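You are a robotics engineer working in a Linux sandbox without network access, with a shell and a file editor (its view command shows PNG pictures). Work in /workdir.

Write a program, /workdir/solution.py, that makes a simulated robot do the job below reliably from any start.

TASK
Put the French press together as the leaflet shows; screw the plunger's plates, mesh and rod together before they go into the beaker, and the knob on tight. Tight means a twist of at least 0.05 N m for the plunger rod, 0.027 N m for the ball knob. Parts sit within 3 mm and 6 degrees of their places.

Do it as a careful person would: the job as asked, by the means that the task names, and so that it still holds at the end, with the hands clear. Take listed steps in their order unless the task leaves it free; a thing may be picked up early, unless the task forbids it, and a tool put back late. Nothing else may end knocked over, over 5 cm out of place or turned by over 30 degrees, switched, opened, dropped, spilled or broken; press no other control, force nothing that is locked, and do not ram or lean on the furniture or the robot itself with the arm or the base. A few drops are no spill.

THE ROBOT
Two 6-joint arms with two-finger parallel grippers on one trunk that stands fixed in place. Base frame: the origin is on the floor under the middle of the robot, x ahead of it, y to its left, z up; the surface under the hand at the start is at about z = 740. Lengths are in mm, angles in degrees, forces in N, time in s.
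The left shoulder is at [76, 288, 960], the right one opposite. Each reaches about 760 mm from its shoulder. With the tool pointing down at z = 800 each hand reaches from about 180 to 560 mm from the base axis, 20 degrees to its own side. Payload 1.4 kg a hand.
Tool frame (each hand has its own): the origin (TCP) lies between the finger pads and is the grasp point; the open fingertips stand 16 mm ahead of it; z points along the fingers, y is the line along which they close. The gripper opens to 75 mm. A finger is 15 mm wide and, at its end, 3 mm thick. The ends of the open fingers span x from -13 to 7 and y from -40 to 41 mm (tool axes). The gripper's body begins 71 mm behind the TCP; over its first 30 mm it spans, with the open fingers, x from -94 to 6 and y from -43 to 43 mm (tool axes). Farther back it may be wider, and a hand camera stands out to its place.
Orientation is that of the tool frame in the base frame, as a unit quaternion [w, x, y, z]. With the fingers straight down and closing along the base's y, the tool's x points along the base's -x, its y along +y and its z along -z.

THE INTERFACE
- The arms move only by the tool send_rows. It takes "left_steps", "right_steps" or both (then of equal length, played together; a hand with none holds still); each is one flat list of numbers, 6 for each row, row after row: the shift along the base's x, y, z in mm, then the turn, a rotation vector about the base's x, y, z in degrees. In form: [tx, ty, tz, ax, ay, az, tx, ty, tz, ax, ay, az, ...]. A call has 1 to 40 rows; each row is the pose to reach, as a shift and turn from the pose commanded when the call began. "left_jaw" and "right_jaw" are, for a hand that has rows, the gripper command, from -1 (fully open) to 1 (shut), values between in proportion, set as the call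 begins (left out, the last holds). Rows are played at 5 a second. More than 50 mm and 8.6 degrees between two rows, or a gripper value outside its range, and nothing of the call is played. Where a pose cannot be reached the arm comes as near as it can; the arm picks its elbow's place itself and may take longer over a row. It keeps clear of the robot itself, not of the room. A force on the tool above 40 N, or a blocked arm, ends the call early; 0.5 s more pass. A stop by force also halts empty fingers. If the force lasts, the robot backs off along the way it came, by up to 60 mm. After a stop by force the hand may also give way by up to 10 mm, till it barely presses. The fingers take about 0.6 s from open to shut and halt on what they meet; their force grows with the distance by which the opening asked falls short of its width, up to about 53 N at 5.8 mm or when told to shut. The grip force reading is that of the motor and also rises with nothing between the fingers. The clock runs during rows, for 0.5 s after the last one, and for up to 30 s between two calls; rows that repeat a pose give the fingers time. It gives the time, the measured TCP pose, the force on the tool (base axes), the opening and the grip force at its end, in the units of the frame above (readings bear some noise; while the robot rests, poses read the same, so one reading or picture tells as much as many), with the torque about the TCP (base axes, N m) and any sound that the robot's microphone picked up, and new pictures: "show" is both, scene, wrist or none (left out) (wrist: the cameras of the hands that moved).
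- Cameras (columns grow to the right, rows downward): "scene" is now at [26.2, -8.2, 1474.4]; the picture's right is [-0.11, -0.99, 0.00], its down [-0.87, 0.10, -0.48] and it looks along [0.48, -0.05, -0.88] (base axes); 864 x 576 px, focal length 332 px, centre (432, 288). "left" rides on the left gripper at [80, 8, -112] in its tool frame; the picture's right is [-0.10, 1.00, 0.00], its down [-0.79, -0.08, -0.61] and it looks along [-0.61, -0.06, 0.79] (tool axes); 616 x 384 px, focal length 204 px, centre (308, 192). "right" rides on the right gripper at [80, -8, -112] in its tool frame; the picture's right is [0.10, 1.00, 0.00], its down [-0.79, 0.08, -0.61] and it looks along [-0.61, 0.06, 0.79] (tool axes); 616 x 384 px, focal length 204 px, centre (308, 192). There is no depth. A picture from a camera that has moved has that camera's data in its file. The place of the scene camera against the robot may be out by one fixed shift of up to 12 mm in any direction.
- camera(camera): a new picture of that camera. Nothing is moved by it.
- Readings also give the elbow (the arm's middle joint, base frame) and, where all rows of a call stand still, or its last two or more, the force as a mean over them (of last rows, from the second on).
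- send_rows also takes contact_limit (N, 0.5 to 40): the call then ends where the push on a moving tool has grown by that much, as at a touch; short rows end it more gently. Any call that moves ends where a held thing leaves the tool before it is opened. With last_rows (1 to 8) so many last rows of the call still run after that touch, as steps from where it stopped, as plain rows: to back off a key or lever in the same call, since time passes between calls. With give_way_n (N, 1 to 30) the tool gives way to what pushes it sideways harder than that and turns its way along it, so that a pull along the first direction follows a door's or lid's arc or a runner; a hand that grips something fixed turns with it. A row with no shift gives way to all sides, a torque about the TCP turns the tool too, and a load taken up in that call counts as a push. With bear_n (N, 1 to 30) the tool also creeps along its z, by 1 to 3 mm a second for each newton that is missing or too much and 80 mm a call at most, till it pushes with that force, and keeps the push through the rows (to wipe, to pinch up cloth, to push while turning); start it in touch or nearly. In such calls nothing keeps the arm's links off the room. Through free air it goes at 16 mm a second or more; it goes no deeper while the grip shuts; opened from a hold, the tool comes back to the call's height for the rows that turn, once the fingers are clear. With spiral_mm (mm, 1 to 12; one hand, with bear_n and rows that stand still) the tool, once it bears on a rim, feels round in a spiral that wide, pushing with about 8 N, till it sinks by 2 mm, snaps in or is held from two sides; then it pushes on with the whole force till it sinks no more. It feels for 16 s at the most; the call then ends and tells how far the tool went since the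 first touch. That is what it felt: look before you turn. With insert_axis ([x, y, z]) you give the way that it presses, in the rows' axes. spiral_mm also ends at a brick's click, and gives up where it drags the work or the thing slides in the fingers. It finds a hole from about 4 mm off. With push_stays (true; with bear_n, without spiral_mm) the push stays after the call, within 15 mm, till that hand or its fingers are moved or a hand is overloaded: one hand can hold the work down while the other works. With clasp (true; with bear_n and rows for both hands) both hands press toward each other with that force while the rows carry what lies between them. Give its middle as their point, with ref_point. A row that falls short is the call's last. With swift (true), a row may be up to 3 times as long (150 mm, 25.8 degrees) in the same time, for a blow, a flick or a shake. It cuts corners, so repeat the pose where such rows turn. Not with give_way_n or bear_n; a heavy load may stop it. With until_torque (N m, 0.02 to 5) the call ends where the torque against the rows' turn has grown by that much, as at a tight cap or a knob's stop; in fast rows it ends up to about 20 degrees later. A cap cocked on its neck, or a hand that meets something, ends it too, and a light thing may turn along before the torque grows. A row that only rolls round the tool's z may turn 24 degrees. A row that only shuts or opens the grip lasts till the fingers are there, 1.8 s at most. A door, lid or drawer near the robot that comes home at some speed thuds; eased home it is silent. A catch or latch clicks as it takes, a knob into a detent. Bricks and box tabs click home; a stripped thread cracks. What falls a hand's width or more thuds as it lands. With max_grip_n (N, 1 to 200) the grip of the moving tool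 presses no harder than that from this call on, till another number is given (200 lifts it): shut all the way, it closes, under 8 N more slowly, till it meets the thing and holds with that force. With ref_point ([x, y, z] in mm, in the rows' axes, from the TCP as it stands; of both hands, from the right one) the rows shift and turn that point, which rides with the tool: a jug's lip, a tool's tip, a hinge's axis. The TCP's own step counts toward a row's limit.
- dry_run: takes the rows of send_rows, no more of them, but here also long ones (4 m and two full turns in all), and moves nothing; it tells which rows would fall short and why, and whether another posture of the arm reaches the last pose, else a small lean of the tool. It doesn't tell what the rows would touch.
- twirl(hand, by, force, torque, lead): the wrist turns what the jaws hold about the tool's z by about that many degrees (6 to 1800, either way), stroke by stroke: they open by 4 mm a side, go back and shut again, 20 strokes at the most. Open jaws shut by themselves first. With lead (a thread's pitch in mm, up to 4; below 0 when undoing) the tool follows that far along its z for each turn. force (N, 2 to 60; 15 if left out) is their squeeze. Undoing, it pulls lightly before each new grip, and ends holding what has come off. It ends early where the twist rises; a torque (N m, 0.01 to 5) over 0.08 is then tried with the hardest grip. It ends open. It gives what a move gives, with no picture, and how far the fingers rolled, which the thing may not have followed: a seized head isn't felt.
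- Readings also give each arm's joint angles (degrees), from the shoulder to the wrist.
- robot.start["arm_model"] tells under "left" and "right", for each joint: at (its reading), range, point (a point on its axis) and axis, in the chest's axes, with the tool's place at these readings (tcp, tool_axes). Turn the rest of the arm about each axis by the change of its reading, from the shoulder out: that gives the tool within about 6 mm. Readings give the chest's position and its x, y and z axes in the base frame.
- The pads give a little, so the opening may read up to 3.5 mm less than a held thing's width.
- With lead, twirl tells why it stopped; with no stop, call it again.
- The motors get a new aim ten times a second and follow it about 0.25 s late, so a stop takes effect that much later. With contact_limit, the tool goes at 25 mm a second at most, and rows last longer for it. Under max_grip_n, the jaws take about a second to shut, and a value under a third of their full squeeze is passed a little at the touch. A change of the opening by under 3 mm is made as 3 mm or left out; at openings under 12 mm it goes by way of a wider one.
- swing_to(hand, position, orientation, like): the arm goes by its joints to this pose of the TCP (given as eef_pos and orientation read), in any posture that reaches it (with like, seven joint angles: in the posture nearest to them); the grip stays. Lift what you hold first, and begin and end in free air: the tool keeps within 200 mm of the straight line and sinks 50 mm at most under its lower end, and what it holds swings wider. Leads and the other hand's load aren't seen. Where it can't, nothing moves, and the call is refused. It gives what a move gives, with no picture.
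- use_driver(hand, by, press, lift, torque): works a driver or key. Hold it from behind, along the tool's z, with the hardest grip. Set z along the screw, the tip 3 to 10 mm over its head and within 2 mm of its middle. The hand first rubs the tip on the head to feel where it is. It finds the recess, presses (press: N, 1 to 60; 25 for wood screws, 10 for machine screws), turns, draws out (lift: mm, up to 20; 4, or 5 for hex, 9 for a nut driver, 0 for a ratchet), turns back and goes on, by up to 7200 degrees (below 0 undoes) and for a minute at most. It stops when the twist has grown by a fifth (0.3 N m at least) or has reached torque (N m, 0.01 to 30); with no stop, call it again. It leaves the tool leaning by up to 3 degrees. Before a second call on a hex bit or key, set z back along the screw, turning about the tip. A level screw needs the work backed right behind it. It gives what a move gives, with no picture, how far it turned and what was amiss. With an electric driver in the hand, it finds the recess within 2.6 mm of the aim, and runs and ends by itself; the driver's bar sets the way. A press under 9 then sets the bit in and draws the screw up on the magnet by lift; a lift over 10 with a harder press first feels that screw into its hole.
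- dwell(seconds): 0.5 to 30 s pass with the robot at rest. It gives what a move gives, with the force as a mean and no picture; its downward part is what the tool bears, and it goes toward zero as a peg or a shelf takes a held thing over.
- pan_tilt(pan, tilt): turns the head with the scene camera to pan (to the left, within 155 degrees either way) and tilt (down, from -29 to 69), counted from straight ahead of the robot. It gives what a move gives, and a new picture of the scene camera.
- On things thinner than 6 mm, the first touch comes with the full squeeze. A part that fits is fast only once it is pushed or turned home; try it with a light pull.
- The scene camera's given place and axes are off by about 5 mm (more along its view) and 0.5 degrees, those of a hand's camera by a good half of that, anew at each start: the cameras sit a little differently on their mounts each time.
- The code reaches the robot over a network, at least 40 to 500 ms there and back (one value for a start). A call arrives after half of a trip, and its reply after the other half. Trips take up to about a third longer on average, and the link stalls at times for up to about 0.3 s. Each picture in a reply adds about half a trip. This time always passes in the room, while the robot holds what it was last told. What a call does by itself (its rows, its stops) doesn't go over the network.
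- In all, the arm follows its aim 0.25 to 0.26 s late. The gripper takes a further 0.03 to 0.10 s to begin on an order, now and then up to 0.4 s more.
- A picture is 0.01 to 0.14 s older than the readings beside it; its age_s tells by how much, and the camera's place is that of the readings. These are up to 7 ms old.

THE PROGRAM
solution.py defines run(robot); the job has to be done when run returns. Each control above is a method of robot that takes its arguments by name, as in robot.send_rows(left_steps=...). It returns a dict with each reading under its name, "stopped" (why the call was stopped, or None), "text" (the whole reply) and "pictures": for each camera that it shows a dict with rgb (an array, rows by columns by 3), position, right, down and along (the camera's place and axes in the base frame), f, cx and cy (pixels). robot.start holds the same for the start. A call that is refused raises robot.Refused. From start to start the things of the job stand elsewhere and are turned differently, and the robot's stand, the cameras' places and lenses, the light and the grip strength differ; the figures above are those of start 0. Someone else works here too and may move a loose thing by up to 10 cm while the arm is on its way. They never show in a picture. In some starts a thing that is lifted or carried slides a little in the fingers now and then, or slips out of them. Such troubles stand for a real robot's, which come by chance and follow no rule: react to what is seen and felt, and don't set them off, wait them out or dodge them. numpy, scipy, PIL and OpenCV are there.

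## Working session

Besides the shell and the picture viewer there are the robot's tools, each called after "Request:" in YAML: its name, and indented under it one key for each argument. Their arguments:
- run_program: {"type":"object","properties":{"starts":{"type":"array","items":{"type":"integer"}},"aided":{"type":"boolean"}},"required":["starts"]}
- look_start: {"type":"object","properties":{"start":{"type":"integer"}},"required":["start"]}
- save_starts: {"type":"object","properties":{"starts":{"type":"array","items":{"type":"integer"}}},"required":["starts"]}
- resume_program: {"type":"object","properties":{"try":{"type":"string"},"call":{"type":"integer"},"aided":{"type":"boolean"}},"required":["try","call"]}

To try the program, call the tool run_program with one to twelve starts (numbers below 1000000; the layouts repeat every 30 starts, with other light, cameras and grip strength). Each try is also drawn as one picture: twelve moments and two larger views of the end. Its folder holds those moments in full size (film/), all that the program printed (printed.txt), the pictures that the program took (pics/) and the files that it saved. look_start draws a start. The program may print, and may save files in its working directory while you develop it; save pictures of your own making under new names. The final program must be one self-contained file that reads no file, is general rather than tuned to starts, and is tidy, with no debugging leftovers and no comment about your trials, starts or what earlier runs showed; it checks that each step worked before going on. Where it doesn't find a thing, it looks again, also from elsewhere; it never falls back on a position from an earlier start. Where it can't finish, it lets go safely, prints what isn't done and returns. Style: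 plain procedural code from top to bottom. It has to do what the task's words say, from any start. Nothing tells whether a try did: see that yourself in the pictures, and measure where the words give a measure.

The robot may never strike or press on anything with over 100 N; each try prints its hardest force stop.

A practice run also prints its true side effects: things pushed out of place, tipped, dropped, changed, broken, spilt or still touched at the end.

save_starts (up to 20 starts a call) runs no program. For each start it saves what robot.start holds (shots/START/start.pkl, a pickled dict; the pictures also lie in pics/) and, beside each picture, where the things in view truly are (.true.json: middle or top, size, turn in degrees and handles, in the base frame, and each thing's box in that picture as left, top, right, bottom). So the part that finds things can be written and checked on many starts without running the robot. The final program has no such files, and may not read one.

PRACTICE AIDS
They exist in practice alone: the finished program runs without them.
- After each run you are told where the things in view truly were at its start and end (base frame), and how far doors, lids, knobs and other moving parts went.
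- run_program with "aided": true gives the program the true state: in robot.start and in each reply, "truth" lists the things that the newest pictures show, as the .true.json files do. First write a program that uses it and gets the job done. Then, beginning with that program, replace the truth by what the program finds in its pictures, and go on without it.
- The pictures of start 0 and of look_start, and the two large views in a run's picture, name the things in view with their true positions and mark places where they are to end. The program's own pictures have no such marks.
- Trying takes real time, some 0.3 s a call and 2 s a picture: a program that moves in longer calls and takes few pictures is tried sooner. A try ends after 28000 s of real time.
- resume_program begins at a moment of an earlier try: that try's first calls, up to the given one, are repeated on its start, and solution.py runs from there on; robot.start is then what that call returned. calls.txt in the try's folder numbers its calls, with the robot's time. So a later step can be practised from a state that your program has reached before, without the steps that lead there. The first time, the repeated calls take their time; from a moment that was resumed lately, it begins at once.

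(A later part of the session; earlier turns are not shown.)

```bash
cd /workdir; W=330 tools/L 021
```

```text
[376 808] v0 stand spring plate [343.8 275.6 756.3] m 0.98 67 y 91 | 341 269 756 t0 y126
[394 829] 0 [7 2 3 2 3 5 3 8 3 4 2 2 6 4] mean [0.7 0.2 3.8 0.2 0.5 -0.2]
[395 833] v1 stand spring plate [344.4 275.2 756.3] m 0.96 67 y 91 | 341 269 756 t0 y126
[413 855] 1 [3 5 7 11 4 9 9 5 9 12 14 4 9 10] mean [5.8 -14.4 8.7 -0.8 -0.8 9.1]
[415 858] open rel 3 rod 334 269 762 t0 y79 plate 334 269 744 t1 y76 spring y102
[416 862] v3 stand spring plate [338.1 275.2 756.4] m 0.98 69 y 102 | 335 269 756 t0 y102
[433 882] 0 [3 5 3 0 4 6 3 7 4 4 4 4 5 2] mean [1.7 -0.5 3.9 0.3 0.1 -0.]
[434 885] v4 stand spring plate [337.9 275.1 756.4] m 0.98 67 y 138 | 335 269 756 t0 y102
[452 907] 1 [5 12 9 7 7 17 7 5 6 9 8 9 9 7] mean [5.5 -18.3 8.3 0.6 -1. 10.4]
[454 911] open rel 1 rod 329 269 762 t0 y53 plate 329 269 744 t1 y52 spring y78
[454 911] t: 910.8
left_eef_pos: [331.5,273.6,888.2]
left_orientation: [-0.053,0.373,0.926,-0.026]
left_contact_force: [-0.9,0.2,0.1]
left_mean force: [-2.5,0.55,0.07]
left_moment: [-0.01,0.06,0.08]
left_opening: 35.7
left_grasp_force: 0.2
left_joint angles: [9.7,17.4,0,106.8,62.3,88.4,-34.2]
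left_elbow: [158,282.8,1212.1]
right_eef_pos: [271.1,-481.7,984.5]
right_orientation: [0.032,0.338,0.941,0.006]
right_contact_force: [0.1,0.5,0.6]
right_mean force: [-0.21,0.35,0.12]
right_moment: [0,-0.01,0]
right_opening: 75
right_grasp_force: 0.1
right_joint angles: [-41.6,8.1,0,94.5,74.3,88,-2]
right_elbow: [102.9,-338.1,1220.9]
left joints allow a turn about the tool's z of: [80,-160]
chest position: [-0.2,0.1,959.9]
chest axes: [[1,0,0],[0,1,0],[0,0,1]]
head pan,tilt: [-0.1,55.1]
[456 921] 0 0.02 -44.11 [0.05,-0.01,0.06]
[458 930] 0 0.04 -44.1 [0,-0.04,-0.01]
[460 939] 0 0.05 -43.99 [0.05,0.03,0.07]
[462 947] 0 0.07 -43.77 [0.01,-0.01,0.04]
[464 955] 0 0.1 -44.46 [0,-0.04,0.01]
[471 968] >> send_rows stopped in row 2 (left hand): the torque grew by the amount asked; the commanded pose is now the measured one ['stopped in row 2 (left hand): the torque grew by the amount asked; the commanded pose is now the measured one']
[471 968] 1 0.02 -3.42 [-0.02,0.03,-0.04]
[478 979] >> send_rows stopped in row 3 (left hand): the torque grew by the amount asked; the commanded pose is now the measured one ['stopped in row 3 (left hand): the torque grew by the amount asked; the commanded pose is now the measured one']
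[478 979] 1 0.04 -5.16 [-0.03,0.03,0.02]
[485 992] >> send_rows stopped in row 6 (left hand): the torque grew by the amount asked; the commanded pose is now the measured one ['stopped in row 6 (left hand): the torque grew by the amount asked; the commanded pose is now the measured one']
[485 992] 1 0.05 -12.49 [0.02,0.01,-0.04]
[495 1009] >> send_rows stopped in row 6 (left hand): the torque grew by the amount asked; the commanded pose is now the measured one ['stopped in row 6 (left hand): the torque grew by the amount asked; the commanded pose is now the measured one']
[495 1009] 1 0.07 -13.53 [0,0.02,0]
[503 1028] 1 0.1 -43.35 [0.02,-0.22,0.1]
[505 1031] open rel -1 rod 329 266 762 t0 y45 plate 329 266 744 t0 y46 spring y71
[505 1031] real 180.16 cpu 4.04
```

```bash
cd /workdir
W=260 tools/L 013 | tail -32; sed -n '/^def run/,/DEV HOOKS/p' runs/013*/solution.py | head -40
```

```text
[6 289] v2 stand spring plate [348.63 250.05 754.77] m 0.87 | ([344,242,759],0,[756,762],-112)
[8 298] turned [349.07 250.93 889.39] [4.2,-2.1,1.5] [0,0.04,0.05] [('plung',[345,243,841],[763,919],19,1),('sprin',[344,242,759],[756,763],-114,1),('botto',[345,242,759],[744,775],-114,1)]
[10 307] v4 stand spring plate [348.43 250.75 754.72] m 0.85 | ([344,242,759],0,[756,762],-114)
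[12 317] turned [347.45 251.52 888.84] [1.9,-0.7,1.8] [-0.08,0.07,0.02] [('plung',[344,244,841],[763,918],179,1),('sprin',[344,243,759],[756,763],-118,1),('botto',[344,243,759],[744,775],-118,1)]
[14 326] v6 stand spring plate [348.05 251.78 754.68] m 0.81 | ([344,243,759],0,[756,762],-118)
[16 335] turned [347.69 252.85 889.09] [2.1,-0.7,2.2] [0,0.06,0.04] [('plung',[344,244,840],[762,918],-20,1),('sprin',[343,244,759],[756,763],-120,1),('botto',[344,243,759],[744,775],-120,1)]
[18 344] v8 stand spring plate [347.43 252.23 754.64] m 0.9 | ([343,244,759],0,[756,762],-120)
[20 353] turned [346.6 254.65 889.01] [2,-0.1,1.7] [0,0.02,0.05] [('plung',[343,247,840],[762,917],142,1),('sprin',[343,247,759],[756,762],140,1),('botto',[342,246,759],[744,774],140,1)]
[22 362] v10 stand spring plate [347.26 255.26 754.58] m 0.87 | ([343,247,759],0,[756,762],140)
[25 367] 3 80 [343.82 254.41 889.02] lag6 -0.37 [-2,0.2,0.1] [-0.02,0.04,0] [('plung',[341,251,839],[762,917],123,0),('botto',[341,251,759],[744,774],121,0)]
[26 370] 3 60 [342.96 254.54 888.78] lag6 -0.57 [-1.1,-0.9,1.6] [0,0.02,0.05] [('plung',[342,251,839],[762,917],104,0),('botto',[342,250,759],[744,774],103,0)]
[27 372] 3 30 [340.42 255.81 888.97] lag6 -0.26 [-3.6,0.7,0.8] [-0.01,0.05,0.07] [('plung',[340,251,840],[762,917],73,0),('botto',[339,250,759],[744,774],73,0)]
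[28 375] 3 0 [342.34 255.77 889.08] lag6 -0.61 [-0.5,0.4,0.9] [0.04,0.02,0.05] [('plung',[342,249,839],[762,917],44,0),('botto',[342,249,759],[744,774],43,0)]
[29 378] 3 -30 [345.22 258.34 888.92] lag6 -0.37 [1.2,-0.1,1.9] [0,0.01,0.05] [('plung',[345,251,839],[762,917],14,0),('botto',[345,251,759],[744,774],13,0)]
[30 381] 3 -60 [346.06 257.82 888.85] lag6 -0.53 [0.5,-0.3,1.3] [0.04,0.04,0.04] [('plung',[344,250,839],[762,917],-16,0),('botto',[344,250,759],[744,774],-17,0)]
[31 384] 3 -100 [349.17 257.91 888.63] lag6 -0.68 [2.1,-0.7,2.6] [0,0.04,0.04] [('plung',[345,250,839],[762,917],-56,0),('botto',[345,250,759],[744,774],-55,0)]
[33 392] v18 stand spring plate [348.29 258.5 754.58] m 0.85 | ([344,250,759],0,[756,762],-55)
[36 398] 12 80 [344.28 253.98 888.51] lag6 -0.76 [-2.4,-0.1,6] [0.12,0.06,0.05] [('plung',[342,250,839],[762,917],-69,0),('botto',[343,249,759],[744,774],-58,0)]
[37 401] 12 60 [340.24 253.35 888.27] lag6 -0.61 [-1.2,0.6,6.9] [0.09,0.03,0.03] [('plung',[339,249,839],[762,917],-84,0),('botto',[339,248,759],[744,774],-73,0)]
[38 404] 12 30 [336.95 256.9 888.37] lag6 -0.89 [-2.8,0.5,5.2] [0.05,-0.03,0.08] [('plung',[335,251,839],[762,917],-100,1),('botto',[335,251,759],[744,774],-88,1)]
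[39 406] 12 0 [335.7 262.43 888.38] lag6 -0.76 [-0.8,-0.2,5.5] [0.02,-0.04,0.06] [('plung',[335,257,839],[762,917],-126,0),('botto',[335,257,759],[744,774],-114,0)]
[40 409] 12 -30 [340.8 264.1 888.17] lag6 -0.78 [0.5,0.6,5.9] [-0.05,0.04,0.03] [('plung',[339,258,839],[762,917],-144,1),('botto',[339,259,759],[744,774],-132,1)]
[41 412] 12 -60 [346.26 263.03 887.92] lag6 -0.75 [1.6,-1,8.4] [-0.1,0,0.06] [('plung',[344,256,839],[762,917],-164,0),('botto',[344,256,759],[744,774],-151,0)]
[42 415] 12 -100 [347.47 262.93 887.53] lag6 -0.72 [1.2,-0.5,7.2] [-0.01,0.11,0.04] [('plung',[344,256,839],[762,917],-168,0),('botto',[344,256,759],[744,774],-155,0)]
[44 424] v26 stand spring plate [348.07 265.53 754.52] m 0.86 | ([344,257,759],0,[756,762],-156)
[47 430] 22 80 [343.28 256.99 888.22] lag6 -0.69 [-1.9,1.2,12] [0.11,0.19,0.08] [('plung',[343,255,840],[762,917],-170,1),('botto',[344,255,759],[744,775],-157,1)]
[48 432] 22 60 [340.81 257.85 887.97] lag6 -0.77 [-1.7,-0.1,12.1] [0.18,0.07,0.07] [('plung',[342,255,840],[762,917],-174,1),('botto',[344,254,759],[744,775],-160,1)]
[49 435] 22 30 [339.84 261.41 887.12] lag6 -0.41 [-2.6,-1.1,11.5] [0.16,-0.1,0.08] [('plung',[342,255,840],[762,917],180,1),('botto',[342,253,759],[744,775],-166,1)]
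[50 438] 22 0 [339.14 263.74 886.5] lag6 -0.9 [0.6,0.3,12.6] [0.04,-0.18,0.03] [('plung',[341,256,840],[762,917],172,1),('botto',[340,254,759],[744,775],-174,1)]
[51 440] 22 -30 [340.48 267.78 886.15] lag6 -0.73 [-1.7,1,12.1] [-0.18,-0.22,0.01] [('plung',[340,259,839],[762,917],159,1),('botto',[339,259,759],[744,774],173,1)]
[52 443] 22 -60 [341.76 271.13 885.46] lag6 -0.81 [0.2,-1.2,11.5] [-0.13,-0.15,0] [('plung',[340,260,839],[762,917],155,0),('botto',[340,260,759],[744,774],170,0)]
[53 446] 22 -100 [345.55 272.01 884.72] lag6 -0.78 [-0.6,-0.3,10.6] [-0.15,0.04,0.03] [('plung',[341,261,839],[762,917],152,0),('botto',[340,261,759],[744,774],167,0)]
def run(robot):
    arms,P=restore(robot); arm=arms['left']; spring=P['spring plate']; rod=P['plunger rod']
    axis=spot(spring,0); b=bearing(arm,axis); h=tool_pose(arm)[2,3]
    def at(tw,z): 
        A=tool_axes(b+tw); return pose(np.r_[axis[:2],z]-A@[-2,0,0],A)
    def tr(): return [(n[:5],_D['T'][n]['centre'],_D['T'][n]['foot_top_z'],_D['T'][n]['yaw'],_D['T'][n]['tilt']) for n in ('plunger rod','spring plate','bottom plate')]
    for k,press in enumerate((3,3,3,3,3,3,12,22)):
        move(arm,at(-100,h),opening=40,rest=2)
        view=move(arm,at(100,h),look=True) if 0 else move(arm,at(0,h),at(100,h),look=True)['view']; see_standing(view,spring,6); axis=spot(spring,0)
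        send(arm,[arm['aim']]*2,opening=0,max_grip_n=200)
        if k<5:
            r=move(arm,at(100,h-press),at(0,h-press),at(-100,h-press),look=True); log('turned',tool_pose(arm)[:3,3],r['left_contact_force'],r['left_moment'],tr())
        else:
            move(arm,at(100,h-press),step=4)
            for tw in (80,60,30,0,-30,-60,-100):
                r=move(arm,at(tw,h-press),look=True,rest=3); log(press,tw,tool_pose(arm)[:3,3],'lag6',(arm['aim']-arm['joints'])[5],r['left_contact_force'],r['left_moment'],tr()[::2])
    move(arm,at(-100,h),opening=40,rest=2)

STATE=b'eJzNmXlcE9cWx4OEHZ9SxedKATdaECO0KlVzxyJFG0EEHkJBIcvABLKRTFhLjVpZZCxURqt9rWLdrSJV6wcVmVQBt6K4a6ut4lJxKShQqT71TWZJICzG9+nn83r/cO6ce+653/u7y8mgjruyeTiHKjm4F8aVwYkoTtU0UgmMI1aGSpICF1hhdsrERA2ManBskEIrV2X6xouVathXrpWhUqFaLczEMed4NSxWKjSoWitG8RIcs6E8ccxOIaFdSnABZykeaCXC8/Bw3EtgJbBdiiMOmI0EzVTBhi59EifjBfl0qzVmNRUPDQ398CVZqH8EHBQXFQTyju+9/XxX/RoQFNvSpl37iLgi/DZhUfsPQGCz97skV1d92pJ/fot6twLRmVHb1ffvEjjZDbPRoEKFBEfsEScDBdKXZeAKuLk44loQqMtVj3n28mUT4DDlBfxT7ttrPUCtgzw1pshPz+lUmo1+Tfr8sFzCHmL8CdbOxrOtOaqqLT1NcHotzYDmlCu1CrRXzqAJ4zcZ4lZmPerbXjmOuFpRd/F7bDpocRKol02qAYFFdvLsfeNAoWfAaYPf/ZKzm/K2TgLHPRs5rgktxFuDPl8HL59OjFm2siln8yTim7dtig1+k1Kzbo8e9h8LOcUIrOmdk/UfFzj8fsPE94xxv1xjKMcJxg7M9aTb9wNOt6UZ+BvKy+WQRZxcVKmU9Yr5ePTXpx68bCIiwrdFfT9SCmalR68oSUEIaphYFRSIpnDl5xHAvVF7eA4pUx/prnvL6gsAhXklHGqc8sVL70oENBQKK6tOFoDax+kDwsh4VPuQSZZh2qqUUgV5vrqC2gqsadBiukMoHVCvhihAzQx93Y9k2REOJRrKnVTjgFR7xAL6XaWAKD+uiu7nraHffcKZOIy9BaWf/sEQvQ5J9NOD8ZeF08+pYojWV5gBW4JtKvVXDYe5ibh9a03F12W3QXO50/q7+b8Zl/t17fDpT26vIt813+xtnF52m5gLSepz3HIJv6f9vvusBAHf14aVep4qIPghDw3rQuvdR9jd3jXcRyQyj1YuCJp5I2tg2VFv6EibV1zRG1FQXNHhNq+vIqDsgWXBN76MgqY5XtqgmhZEK2Erk8qlPSxhH1qLBApYJ9JTz1KYWaoo+l03n106+nndrJ0T1bkdSoSYfsb+FIi9BlFqZRJY3Q2KNT3DwQZux0sh0IxC2W/PflDTgSowZibJPW5GRqCCvedOzv1sAhQ5pHb4kUNjoX07axr8PeMgvqv/g8LVodAq72MzCkZEQZODOdewo1F6KqydUgUrpIokPBgaQO8xzCZRqRbDvXBSezrxBWDvDLqfE81pLZTKe4F8suPlgmlnJkBTd77rsWq0F9SQFXVZzouDePceHoyQhkLxZ4bN402Mgj4tXzqi+SID6ZQkTYMV8a++he1P/OykLa0gNvpaDV3v2UjMsYouQItvEsM/cnFc7xIJVV3gHXx+pQlstosRfoTsIcI23q04IiojMrZeenzQ1gPKaJnVvmHYSBAzpN1725abxI4+MfEQ1Ag4b14NtSVi9V2vio6Fvja0mI1amoRQWRuxRtIQLpUoEZueRek9bNdiGAYZask1b1m8v96PIvT42xN6/d1TJTK+N8K2qT7xreStrQ/w8fijQELMrms+ENoqpEfIVkOXR8S5LkmRENljj9acJG/Zf/A+rxY4ZdPtEWL9AuGByruDRETCF02KPJtsMHbTdKiOjEcf8ImWEU58jfSoZ9Mj/Yxg0p1a30m7/XF0evtTRfsJVHR/npZOp2liOr3KVPR7YjoTR0jHKU2i7RO1dBypmLb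z6PSITPsfMiOQHX6ywwm+RuzZds7uguyBcXVf1273W2vVIdkD4peSmtUtkmvE5Z8WDz2QhRLVCVtk62xEYLTLM0+lfTZwvT+BWguKeEbPdweVNOZNYdKeJ0Q9ls2j0+LwCIhMilkDFVHMD4gptAKC/3c+RMJ7Ti+GvH64LQSqREsGc6uYvcGkQSSmZyXuVGYfPfxWoP7CEbezs/kPwYGQQE7IBzGQ25bZ3jtj50KxT9svrdwcBXnvX4oOuXiX3r0JwVA4PQIifFXG+4P++bjmT/bI04uD9Iy0Ocim/+HFgfrWY3U6u6AnoKb/BwJn9xgow/nghTcj50IN2xdta1sYBRUlpf5yp1VNIyl7O/LAZ+3ne9ZXgK8cb1aLxzQSysxtTxMLbxIDI/lhhH8kZFX/JS+fzHB+4xxj1Bf2gB2JKdd+fWcncFfn8vxGjdCLhuR6CMZLQGlbUvTQ9TeJ1G9iiqODGkFFte37X92wMMNpDR+kziIliirl7iqZEIXpT1SFUE7+bqjDuElqqQoX2JBfkbAKRXCBI2aTLpUYan6YnSZVC8NZMC4YiHFVSk13vzRM8/VziCwPKLoPEp/WzIACrxOlR6Iihzxq4Ps9+tTaJTkN8t1Qb7CDPYcmU37XR93ZsS+jperoh8lvjDqogOz9+CtOnj3IF6SulvuubOOv3t1AHWel1x8D4iblQZbMF7OTKuIRw5dqqBZzkMMaxF0i1YipBH8auYrUC6yQMwIH5KzgHeScwA0539uExr/ZvNeNBF2b9eS5nJzQyIduPM6Ru/xTrfevjBSmQaseO7wg7WDzn9WUn/TYtfcWqNurUn5uPpBPTigZeWjdxKvkL3C4eGJH9DO+u8sZakJ9BM8XbcIsmxDyc2+E0710DfM+Ib+9fvfwLy+rBUmLx8jidQlA51txOSDATt+6/Mot2121YOEvOYOGftIE6naX+d+YvRBwuIOrxyefBcfPuy0YuWoGUXwy5Ng4Tx14XDl1SRV5k+meWMeELXKziFCLOWtUavJ3qWl7kVLfI6W2JqV2tExqX7skPO15E1G3f92BiOw1IC3VOVIGtfDnHebM9TqhhU5/oK0m7USIchLl59C4dE7sKg6xol+NpNpFCW1XNPyrKOUxv7rk0bG4sxzijb4bKalt7jz9ofSLv0LqzTW/Ru/2vErUVjhuuH/oAZhTHDCxJVcE9IsPLN8T6qIfVaeLPUfal3imV53wvAoE9hN5L3aqCU7CWL5/35NEYf2ln7ZcQQnMZ+275fpn/Gu1w87fMvwguPbj+PxSbwuldlLJtIokWO2uVkoYpdtJpXNIpTmk0rak0sd6V3pt1aER8S+aQNAA/92i9+cR5TPk45yTcUKe3/Jgb3ga9Puv25Tzc2NAc9HqyWRSA6c+226/5qOPgfeTdxbyGhXQ6V2FrtFJOCg9t/pGRebHRP6+U20+ZLzftzlz9Y//CqULs5r3r8ppIjLv2Z/aW1UL3r7+ohJ+V0Zw9DcP7nKsAYsEs1KHk/Z9FxQZRTlN4CyQitbloYCjr4KJ2lvEyI03/YfnpYKaf8/xTtmdCnQr8gOukErfnX185ND4eMuUpu9NsVKlIsVOVBtuS9O9adaA2YphBaqG8fm4VzCUVU7FCdaH6+gKlL+VqsCGvwdmMV7zOUyj0Stax3hZZwrTyW880XXqHeOiUhmKCziYY6JSicajSlV8Fh0jz53puozHdLUzXH0yWEO2Ux4ZzCj6Wexw+XRUWEge2ySZUKNxF8HCFPJbl5xdsoMVOV5nc7ITaaNifdzMxEKvM7EKmGGT+7I+oewwxgojN5zcz8rQN4qeZHJ/8k3ASXZhOzL7Jhgq9KL9tV2TFoPXyWzC0xYzERSsKnkV5nhGFYwVPqcTXmxHPKtu8PJ5LF7n5EKzdbD1CrbaHOxDlmcmuxs4ZmBQD2Bs8LxSo27mtzGjWydzd3jsHLvqZsQzVgZbqFspG7OexeunQdVCqYI8PGKlTCbssPG6tHSz9+R6s/n2tvcCOkO+cu/l27OQjsz5lkklJr6ORhNaWpdjkbe1R7TZ7PJOeV20wSyaeQag2TpZe1vcZWHmcD4snLEiTugIB4VwelhcdsKYnoVzEAllMvcUhVLU4VCYbN2oZlrQLqpNZXmMlfdeV7X+RjAUFsrcUcN/o5jATDYTWCYLlmpczmhzMCnLY6z4WAjmzsYsNikm08LmYCZbBzB2LCSBDaJ7Ndjk1wW7zoLZyWBhogxGTVhGiwnqUx6jVhi7jIUzzaGy2NVA2EFUxZ2g5nFeAVWEsFCOaljirhCqUqSKDueyg7HDDmO2vn6J+RWJ2YmVavKaMWRJL8pXzabs3HzWl0lDVHN2AtucwTZXdGjOYeauX1zONs/s0KxWMc2LVGYiw5gNnc3JndpOmTA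nZboi3hwPZcdfXNEdXnoYO8BgtlnXofljdnKLjUI0d8Trce4w5iCTwpp4w5+d8WBwPutGcNnAbK02D/f9L/qR0ro='


# ================= DEV HOOKS =================
def run(robot):
    try: _run(_Wrap(robot))
    except Exception: log(_tb.format_exc()); print(_tb.format_exc()[-600:])
    finally:
        _D.pop('last'); _pk.dump(_D,open('dev.pkl','wb'))
def _seen(fn,held):
    def f(view,part,*a,**k):
        before=part['pose'][:3,3].copy(); m=fn(view,part,*a,**k)
        if 'id' in view: _D['views'][view['id']]['fits'].append((part['name'],part['pose'].copy()))
        log('  v%s'%view.get('id'),'held' if held else 'stand',part['name'],part['pose'][:3,3],'m',m,*(('inhand',part['in_hand'][:3,3],'ax',part['in_hand'][:3,2]*57.3,'lean',lean(part['pose'][:3,2])) if held else ()),'|',truth(part['name']))
        return m
    return f
see_standing=_seen(see_standing,False); see_held=_seen(see_held,True)
def tplace(n):
    t=_D['T'][n]; c=np.array([*t['centre'][:2],t['foot_top_z'][0]],float)
    if n=='copper frame': c-=21*level(t['yaw'])
    return pose(c)
_move=move
```

```bash
cd /workdir; ls; ls src tools exp runs; wc -l src/*.py
```

```text
exp
pics
runs
shots
solution.py
src
start0
tools
view
exp:
e1.py
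e2.py
e3.py
e4.py
e5.py
e6.py
e7.py
state.py

runs:
002_start1
004_start26
005_start26
006_start23
006_start25
006_start26
007_start26
008_start11
008_start25
008_start5
009_start25
010_start11
010_start12
010_start18
010_start22
010_start25
010_start9
011_start25
012_start25
013_start25
014_start25
015_start25
016_start25
017_start25
018_start25
019_start25
020_start25
021_start25

src:
10_geometry.py
20_shapes.py
30_vision.py
40_arm.py
50_motion.py
60_survey.py
65_finding.py
70_skills.py
80_job.py

tools:
L
build.py
bundle.py
dev.py
fingers.py
hooks.py
kin.py
lib.py
mont.py
ref010.pkl
rings.py
sag.py
sag2.py
show.py
side.py
state.py
sub.py
tab.py
trayfit.py
   79 src/10_geometry.py
  120 src/20_shapes.py
  148 src/30_vision.py
  102 src/40_arm.py
  157 src/50_motion.py
   96 src/60_survey.py
  121 src/65_finding.py
  174 src/70_skills.py
  178 src/80_job.py
 1175 total
```

```bash
cd /workdir; cat src/10_geometry.py src/20_shapes.py src/30_vision.py
```

```text
import cv2
import numpy as np
from scipy.optimize import least_squares
from scipy.spatial.transform import Rotation

UP = np.array([0.0, 0.0, 1.0])
TABLE = 740.0


class Mishap(Exception):
    """Something went wrong in a step."""


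# ---------------------------------------------------------------- poses (4 x 4, mm and degrees)

def rotation(turn):
    return cv2.Rodrigues(np.radians(np.asarray(turn, float)))[0]


def turn_of(matrix):
    return Rotation.from_matrix(matrix[:3, :3]).as_rotvec(degrees=True)


def pose(place=(0, 0, 0), axes=np.eye(3)):
    result = np.eye(4)
    result[:3, :3], result[:3, 3] = axes, place
    return result


def inverse(frame):
    return pose(-frame[:3, :3].T @ frame[:3, 3], frame[:3, :3].T)


def carry(frame, points):
    return np.asarray(points, float) @ frame[:3, :3].T + frame[:3, 3]


def shifted(frame, shift):
    return pose(shift) @ frame


def turned(frame, turn, about):
    axes = rotation(turn)
    return pose(about - axes @ about, axes) @ frame


def unit(vectors):
    return vectors / (np.linalg.norm(vectors, axis=-1, keepdims=True) + 1e-12)


def length(vector):
    return float(np.linalg.norm(vector))


def heading(vector):
    return float(np.degrees(np.arctan2(vector[1], vector[0])))


def level(angle):
    return np.array([np.cos(np.radians(angle)), np.sin(np.radians(angle)), 0.0])


def wrapped(angle, period=360):
    return (angle + period / 2) % period - period / 2


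def tool_axes(yaw, pitch=0.0):
    """Fingers down, then swung forward by pitch toward the heading yaw."""
    return rotation(UP * yaw) @ rotation([0, -pitch, 0]) @ np.diag([-1.0, 1.0, -1.0])


def righting(axis):
    """The turn that makes this axis upright."""
    return unit(np.cross(axis, UP)) * lean(axis)


def lean(axis):
    return float(np.degrees(np.arccos(np.clip(axis[2], -1, 1))))


# ---------------------------------------------------------------- the shapes of the things

def lathe(*sections, smooth=(), faint=(), holes=(0, 0, 0, 0), clear=False):
    """A round thing from its half sections: (radius, height) corners, anticlockwise.

    Smooth corners show only in its outline, faint ones not at all; a clear thing hides nothing.
    holes: their number, their ring's radius, their own radius and their height."""
    solid = np.zeros((700, 200), np.uint8)
    sections = [np.array(section, float) for section in sections]
    for section in sections:
        cv2.fillPoly(solid, [np.round(section * 4).astype(np.int32)], 1)
    solid = cv2.erode(solid, np.ones((3, 3), np.uint8)) * (not clear)
    corners = np.vstack(sections)
    return dict(sections=sections, solid=solid, smooth=smooth, faint=faint, holes=holes,
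                radius=corners[:, 0].max(), height=corners[:, 1].max())


def arc(radius, middle, first, last):
    return [(radius * np.cos(a), middle + radius * np.sin(a)) for a in np.radians(np.linspace(first, last, 9))]


DOME = [(25, 20.6), (20, 23), (15, 25), (10, 26.3)]
BALL = arc(13.35, 12.5, -58, 90)
FRAME = lathe([(0, 0), (37, 0), (34, 10), (34, 28), (33, 28), (30.8, 26.3), (30.8, 10), (0, 10)],
              [(30.8, 79.5), (34, 79.5), (34, 98), (33, 98), (30.8, 96.3)], smooth=[(33, 28), (33, 98)])
BEAKER = lathe([(0, 0), (30, 0), (30, 125), (0, 125)], [(0, 3), (27, 3)], clear=True)
PLATE = lathe([(0, 0), (25, 0), (25, 10), (3, 10), (3, 28), (1.8, 30), (0, 30)],
              smooth=[(3, 10), (3, 28), (1.8, 30)], faint=[(25, 0)], holes=(6, 15.5, 4.05, 10))
MESH = lathe([(3.8, 2), (6, 0), (23, 0), (25.6, 1.2), (23, 2.2)], faint=[(6, 0), (23, 0), (23, 2.2)])
SPRING = lathe([(3.5, 6), (6, 0), (26, 0), (21.5, 6)], faint=[(6, 0), (26, 0), (21.5, 6)], holes=(10, 14.4, 2.4, 6))
ROD = lathe([(0, 0), (7, 0), (7, 27.5), (3, 32), (3, 153), (1.6, 155), (0, 155)], smooth=[(3, 32), (3, 153), (1.6, 155)])
PLUNGER = dict(ROD, holes=(10, 14.4, 2.4, 0))  # the rod with the spring plate's holes at its foot
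COLLAR = lathe([(21, 0), (26, 0), (26, 16.5), (29.75, 16.5), (29.75, 25), (22.5, 25), (21, 23.6)], smooth=[(22.5, 25)])
LID = lathe([(3.4, 27), (3.4, 0), (20, 0), (20, 7), (29.7, 7), (29.7, 16), *DOME], smooth=DOME)
KNOB = lathe([(0, 1), *BALL], smooth=BALL)
TRAY = dict(radius=137.0, height=14.0)
HANDLE = np.array([[38, 0, 90], [60, 0, 90], [73, 0, 79], [73, 0, 33], [60, 0, 22], [38, 0, 22]], float)  # its middle line

# The left hand's open fingers in its tool frame; the right hand is its mirror image.
FINGER_EDGES = np.array([[[-9.3, -37.5, 9.4], [-37.4, -37.5, -30.3]], [[-6.3, 37.5, 16.4], [-36.2, 37.5, -30.7]],
                         [[5.0, -42.2, 10.2], [5.0, -44.8, -3.8]], [[5.0, -45.9, -10.3], [5.0, -55.8, -33.9]],
                         [[5.0, 41.1, 13.1], [5.0, 44.3, -4.1]], [[5.0, 45.8, -11.4], [5.0, 58.6, -42.0]]])
FINGER_CORNERS = np.array([[5, 0, 18], [5, 4, 18], [-6, 0, 17], [-50, 0, -50], [5, 23, -45], [5, 26, -66], [5, 0, -66]], float)
PALM_CORNERS = np.array([[5, 62, -58], [5, -64, -58], [-8, 62, -110], [-8, -62, -110]], float)


def tray_edges(eye):
    """Points and directions on the outline of a tray, whose rim is rounded, as seen from eye."""
    along, rounding = np.arange(-86.0, 87, 4)[:, None], 4.7
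    points, directions = [], []
    for side in (0, 90, 180, 270):
        outward, beyond = level(side), eye @ level(side) - 100
        middle = (100 - rounding) * outward + UP * (rounding if beyond > 0 else TRAY["height"] - rounding)
        points.append(middle + rounding * unit(eye[2] * outward - beyond * UP) + along * level(side + 90))
        directions.append(np.tile(level(side + 90), (len(along), 1)))
    return np.vstack(points), np.vstack(directions)


def circle(radius, spacing):
    """Points on a level circle, and its directions there."""
    angles = np.linspace(0, 2 * np.pi, max(8, int(2 * np.pi * radius / spacing)), endpoint=False)
    spokes = np.c_[np.cos(angles), np.sin(angles), 0 * angles]
    return radius * spokes, np.cross(UP, spokes)


def round_edges(shape, eye, spacing):
    """Points and directions on the creases and the outline of a round thing, as seen from eye."""
    edges = []
    eye_radius, eye_angle = length(eye[:2]), np.arctan2(eye[1], eye[0])
    for section in shape["sections"]:
        sides = np.roll(section, -1, 0) - section
        for k, (radius, height) in enumerate(section):
            if (radius, height) in shape["faint"]:
                continue
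            grazing = [(sides[j, 1] * radius + sides[j, 0] * (eye[2] - height), sides[j, 1]) for j in (k - 1, k)]
            if radius > 0:
                points, directions = circle(radius, spacing)
                before, after = (b * points @ eye / radius > a for a, b in grazing)
                shown = (before != after) | ((radius, height) not in shape["smooth"])
                edges.append((points[shown] + UP * height, directions[shown]))
            (a, b), following = grazing[1], tuple(section[(k + 1) % len(section)])
            if abs(a) < abs(b) * eye_radius and radius + following[0] > 0 and following not in shape["faint"]:
                count = max(1, round(length(sides[k]) / spacing))
                line = section[k] + (np.arange(count)[:, None] + 0.5) / count * sides[k]
                for angle in eye_angle + np.arccos(a / b / eye_radius) * np.array([1, -1]):
                    spread = np.array([[np.cos(angle), np.sin(angle), 0], UP])
                    edges.append((line @ spread, np.tile(unit(sides[k]) @ spread, (count, 1))))
    count, ring, radius, height = shape["holes"]
    for k in range(count):
        points, directions = circle(radius, spacing)
        edges.append((points + ring * level(360 * k / count) + UP * height, directions))
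    return [np.vstack(column) for column in zip(*edges)]


def hides(shape, frame, points, eye):
    """Which points this round thing hides from eye."""
    back = inverse(frame)
    points, eye = carry(back, points), carry(back, eye)
    rays = points[:, None] + unit(eye - points)[:, None] * np.arange(1.0, 200, 1.5)[:, None]
    radius, height = np.hypot(rays[..., 0], rays[..., 1]) * 4, rays[..., 2] * 4
    rows, columns = shape["solid"].shape
    cells = shape["solid"][np.clip(height + 0.5, 0, rows - 1).astype(int), np.clip(radius + 0.5, 0, columns - 1).astype(int)]
    return (cells * (height > 0)).any(1)


def edges_of(shape, frame, view, others=()):
    """The edges of a thing that nothing else of the job hides, in its own axes."""
    eye = view["camera"][:3, 3]
    own_eye = carry(inverse(frame), eye)
    if shape is TRAY:
        return tray_edges(own_eye)
    if "points" in shape:
        return shape["points"], shape["directions"]
    points, directions = round_edges(shape, own_eye, 2.5 * length(own_eye - UP * shape["height"] / 2) / view["f"])
    seen = np.ones(len(points), bool)
    for other, other_frame in [(shape, frame), *others]:
        seen &= ~hides(other, other_frame, carry(frame, points), eye)
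    return points[seen], directions[seen]


# ---------------------------------------------------------------- fitting shapes to pictures

TINT = 1.5  # how much more a change of colour counts for an edge than one of brightness


def camera_of(picture):
    return pose(picture["position"], np.array([picture["right"], picture["down"], picture["along"]], float).T)


def view_of(picture, camera):
    """A picture with its camera's pose and a map of the directions of its edges."""
    image = cv2.GaussianBlur(np.asarray(picture["rgb"], np.float32), (0, 0), 0.7)
    tinted = image + TINT * (image - image.mean(2, keepdims=True))
    smooth = cv2.GaussianBlur(tinted, (0, 0), 0.7)
    slope = (cv2.Sobel(smooth, -1, 1, 0) + 1j * cv2.Sobel(smooth, -1, 0, 1)) / 8
    power = (np.abs(slope) ** 2).sum(2)
    grain = float(np.percentile(power, 35)) + 0.1
    field = (slope ** 2).sum(2) / (power + 8 * grain + 1.5)
    return dict(image=image, tinted=tinted, field=field, grain=grain ** 0.5, camera=camera, f=picture["f"],
                centre=np.array([picture["cx"], picture["cy"]]) - 0.5, open=np.ones(image.shape[:2], bool))


def project(view, points):
    local = carry(inverse(view["camera"]), points)
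    return local[..., :2] / np.maximum(local[..., 2:], 1.0) * view["f"] + view["centre"]


def on_level(view, pixels, height):
    """Where the rays through these pixels meet the level at this height."""
    flat = (np.asarray(pixels, float) - view["centre"]) / view["f"]
    rays = np.concatenate([flat, np.ones_like(flat[..., :1])], -1) @ view["camera"][:3, :3].T
    eye = view["camera"][:3, 3]
    return eye + rays * (height - eye[2]) / np.minimum(rays[..., 2:], -1e-3)


def pixel_values(layer, pixels):
    """The layer at these pixels, and zero outside it."""
    x, y = np.moveaxis(np.round(pixels).astype(int), -1, 0)
    inside = (x > 2) & (y > 2) & (x < layer.shape[1] - 3) & (y < layer.shape[0] - 3)
    return layer[y * inside, x * inside] * inside


def colours_at(image, pixels):
    flat = np.asarray(pixels, np.float32).reshape(len(pixels), -1, 2)
    return cv2.remap(image, flat, None, cv2.INTER_CUBIC, borderMode=cv2.BORDER_REPLICATE).reshape(*pixels.shape[:-1], 3)


def in_sight(view, points, pixels):
    """Which points are in the picture and not behind the hand's own fingers."""
    seen = pixel_values(view["open"], pixels)
    if "fingers" in view:
        across = carry(inverse(view["tool"]), points)[..., 1]
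        eye = carry(inverse(view["tool"]), view["camera"][:3, 3])[1]
        for side, mask in view["fingers"].items():
            behind = np.maximum(side * across, side * eye) > view["opening"] / 2 - 1
            seen &= ~(behind & pixel_values(mask, pixels))
    return seen


def edge_lines(view, frame, points, directions):
    """The pixels of a thing's edge points, the normals of the edges there, and which are in sight."""
    placed = carry(frame, points)
    pixels = project(view, placed)
    along = unit(project(view, carry(frame, points + 0.1 * directions)) - pixels)
    return placed, pixels, along[:, ::-1] * [-1, 1], in_sight(view, placed, pixels)


def nearest_edges(view, pixels, normals, window):
    """How far along its normal the picture's edge lies from each pixel, and how plain it is."""
    steps = np.arange(-window - 1, window + 1.01, 0.5)
    along = normals[:, ::-1] * [-1, 1]
    grid = (pixels[:, None, None] + normals[:, None, None] * steps[:, None, None]
            + along[:, None, None] * np.array([-1.0, 0, 1])[:, None])
    profile = colours_at(view["tinted"], grid).mean(2)
    slope = np.linalg.norm(profile[:, 2:] - profile[:, :-2], axis=2)
    middle, steps = slope[:, 1:-1], steps[2:-2]
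    peaks = (middle >= slope[:, :-2]) & (middle > slope[:, 2:])
    merit = peaks * np.sqrt(np.maximum(middle - view["grain"], 0)) * np.exp(-0.5 * (steps / (0.7 * window)) ** 2)
    rows, best = np.arange(len(pixels)), merit.argmax(1)
    before, top, after = slope[rows, best], slope[rows, best + 1], slope[rows, best + 2]
    offsets = steps[best] + np.clip(0.25 * (after - before) / (2 * top - before - after + 1e-6), -0.5, 0.5)
    return offsets, (merit[rows, best] > 0) * top ** 2 / (top ** 2 + (4 * view["grain"] + 1) ** 2)


def fit(view, shape, frame, play, others=(), windows=(3, 2, 1.5, 1.5), expected=None, pivot=(0, 0, 0)):
    """Move a thing's pose till its edges lie on the picture's.

    play tells how far it may differ from the expected pose: three shifts, and three turns about its point pivot.
    Gives the pose, the share of edge points that match, and their number."""
    expected = frame if expected is None else expected
    stiffness = 1 / np.maximum(np.asarray(play, float), 1e-3) ** 2
    for window in windows:
        points, directions = edges_of(shape, frame, view, others)
        if len(points) < 10:
            return frame, 0.0, 0
        _, pixels, normals, seen = edge_lines(view, frame, points, directions)
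        if seen.sum() < 10:
            return frame, 0.0, 0
        points, pixels, normals = points[seen], pixels[seen], normals[seen]
        offsets, plain = nearest_edges(view, pixels, normals, window)
        targets = pixels + normals * offsets[:, None]
        for spread in (window / 2, window / 3, window / 4):
            placed, about = carry(frame, points), carry(frame, pivot)
            pixels = project(view, placed)
            misses = np.sum((targets - pixels) * normals, 1)
            pull = np.stack([np.sum((project(view, placed + 0.01 * e) - pixels) * normals, 1) for e in np.eye(3)], 1) * 100
            slopes = np.c_[pull, np.radians(np.cross(placed - about, pull))]
            weights = plain / (1 + (misses / spread) ** 2) ** 2
            astray = np.r_[about - carry(expected, pivot), turn_of(frame @ inverse(expected))]
            step = np.linalg.solve(slopes.T * weights @ slopes + np.diag(stiffness), slopes.T @ (weights * misses) - stiffness * astray)
            frame = shifted(turned(frame, step[3:], about), step[:3])
    return frame, float(np.mean(plain * (np.abs(misses) < 0.7))), len(points)


def search(view, shape, frame, reach, others=(), axes=np.eye(3)[:2], count=4):
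    """The likeliest poses of a thing among those shifted by up to reach along the two axes, and spun."""
    pixel = length(carry(frame, UP * shape["height"] / 2) - view["camera"][:3, 3]) / view["f"]
    tiles = int(np.ceil(reach / 25))
    half = reach / tiles
    line = np.linspace(-half, half, 2 * int(half / pixel / 1.2 + 1) + 1)
    grid = np.stack(np.meshgrid(line, line), -1).reshape(-1, 2) @ axes
    holes = shape.get("holes", [0])[0]
    spins = np.arange(0, 360 / holes, 6) if holes else [0]
    found = []
    for i, j, spin in np.ndindex(tiles, tiles, len(spins)):
        tile = shifted(frame, (half * (2 * np.array([i, j]) + 1) - reach) @ axes) @ pose(axes=rotation(UP * spins[spin]))
        points, directions = edges_of(shape, tile, view, others)
        stride = len(points) // 120 + 1
        placed, _, normals, _ = edge_lines(view, tile, points[::stride], directions[::stride])
        placed = placed + grid[:, None]
        pixels = project(view, placed)
        seen = in_sight(view, placed, pixels)
        match = (pixel_values(view["field"], pixels) * (normals[:, 0] - 1j * normals[:, 1]) ** 2).real
        scores = (match * seen).sum(1) / (0.5 * seen.sum(1) + 0.5 * seen.shape[1] + 1)
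        for _ in range(count):
            best = scores.argmax()
            found.append((scores[best], shifted(tile, grid[best])))
            scores[np.linalg.norm(grid - grid[best], axis=1) < 2.5 * pixel] = -1
    return [candidate for _, candidate in sorted(found, key=lambda item: -item[0])[:count]]


def locate(view, shape, frame, reach, play, others=(), axes=np.eye(3)[:2]):
    """Search for a thing near a pose and fit it. Gives what fit gives."""
    fits = [fit(view, shape, candidate, play, others) for candidate in search(view, shape, frame, reach, others, axes)]
    most = max(result[2] for result in fits) + 1
    return max(fits, key=lambda result: result[1] * (1 + result[2] / most))
```

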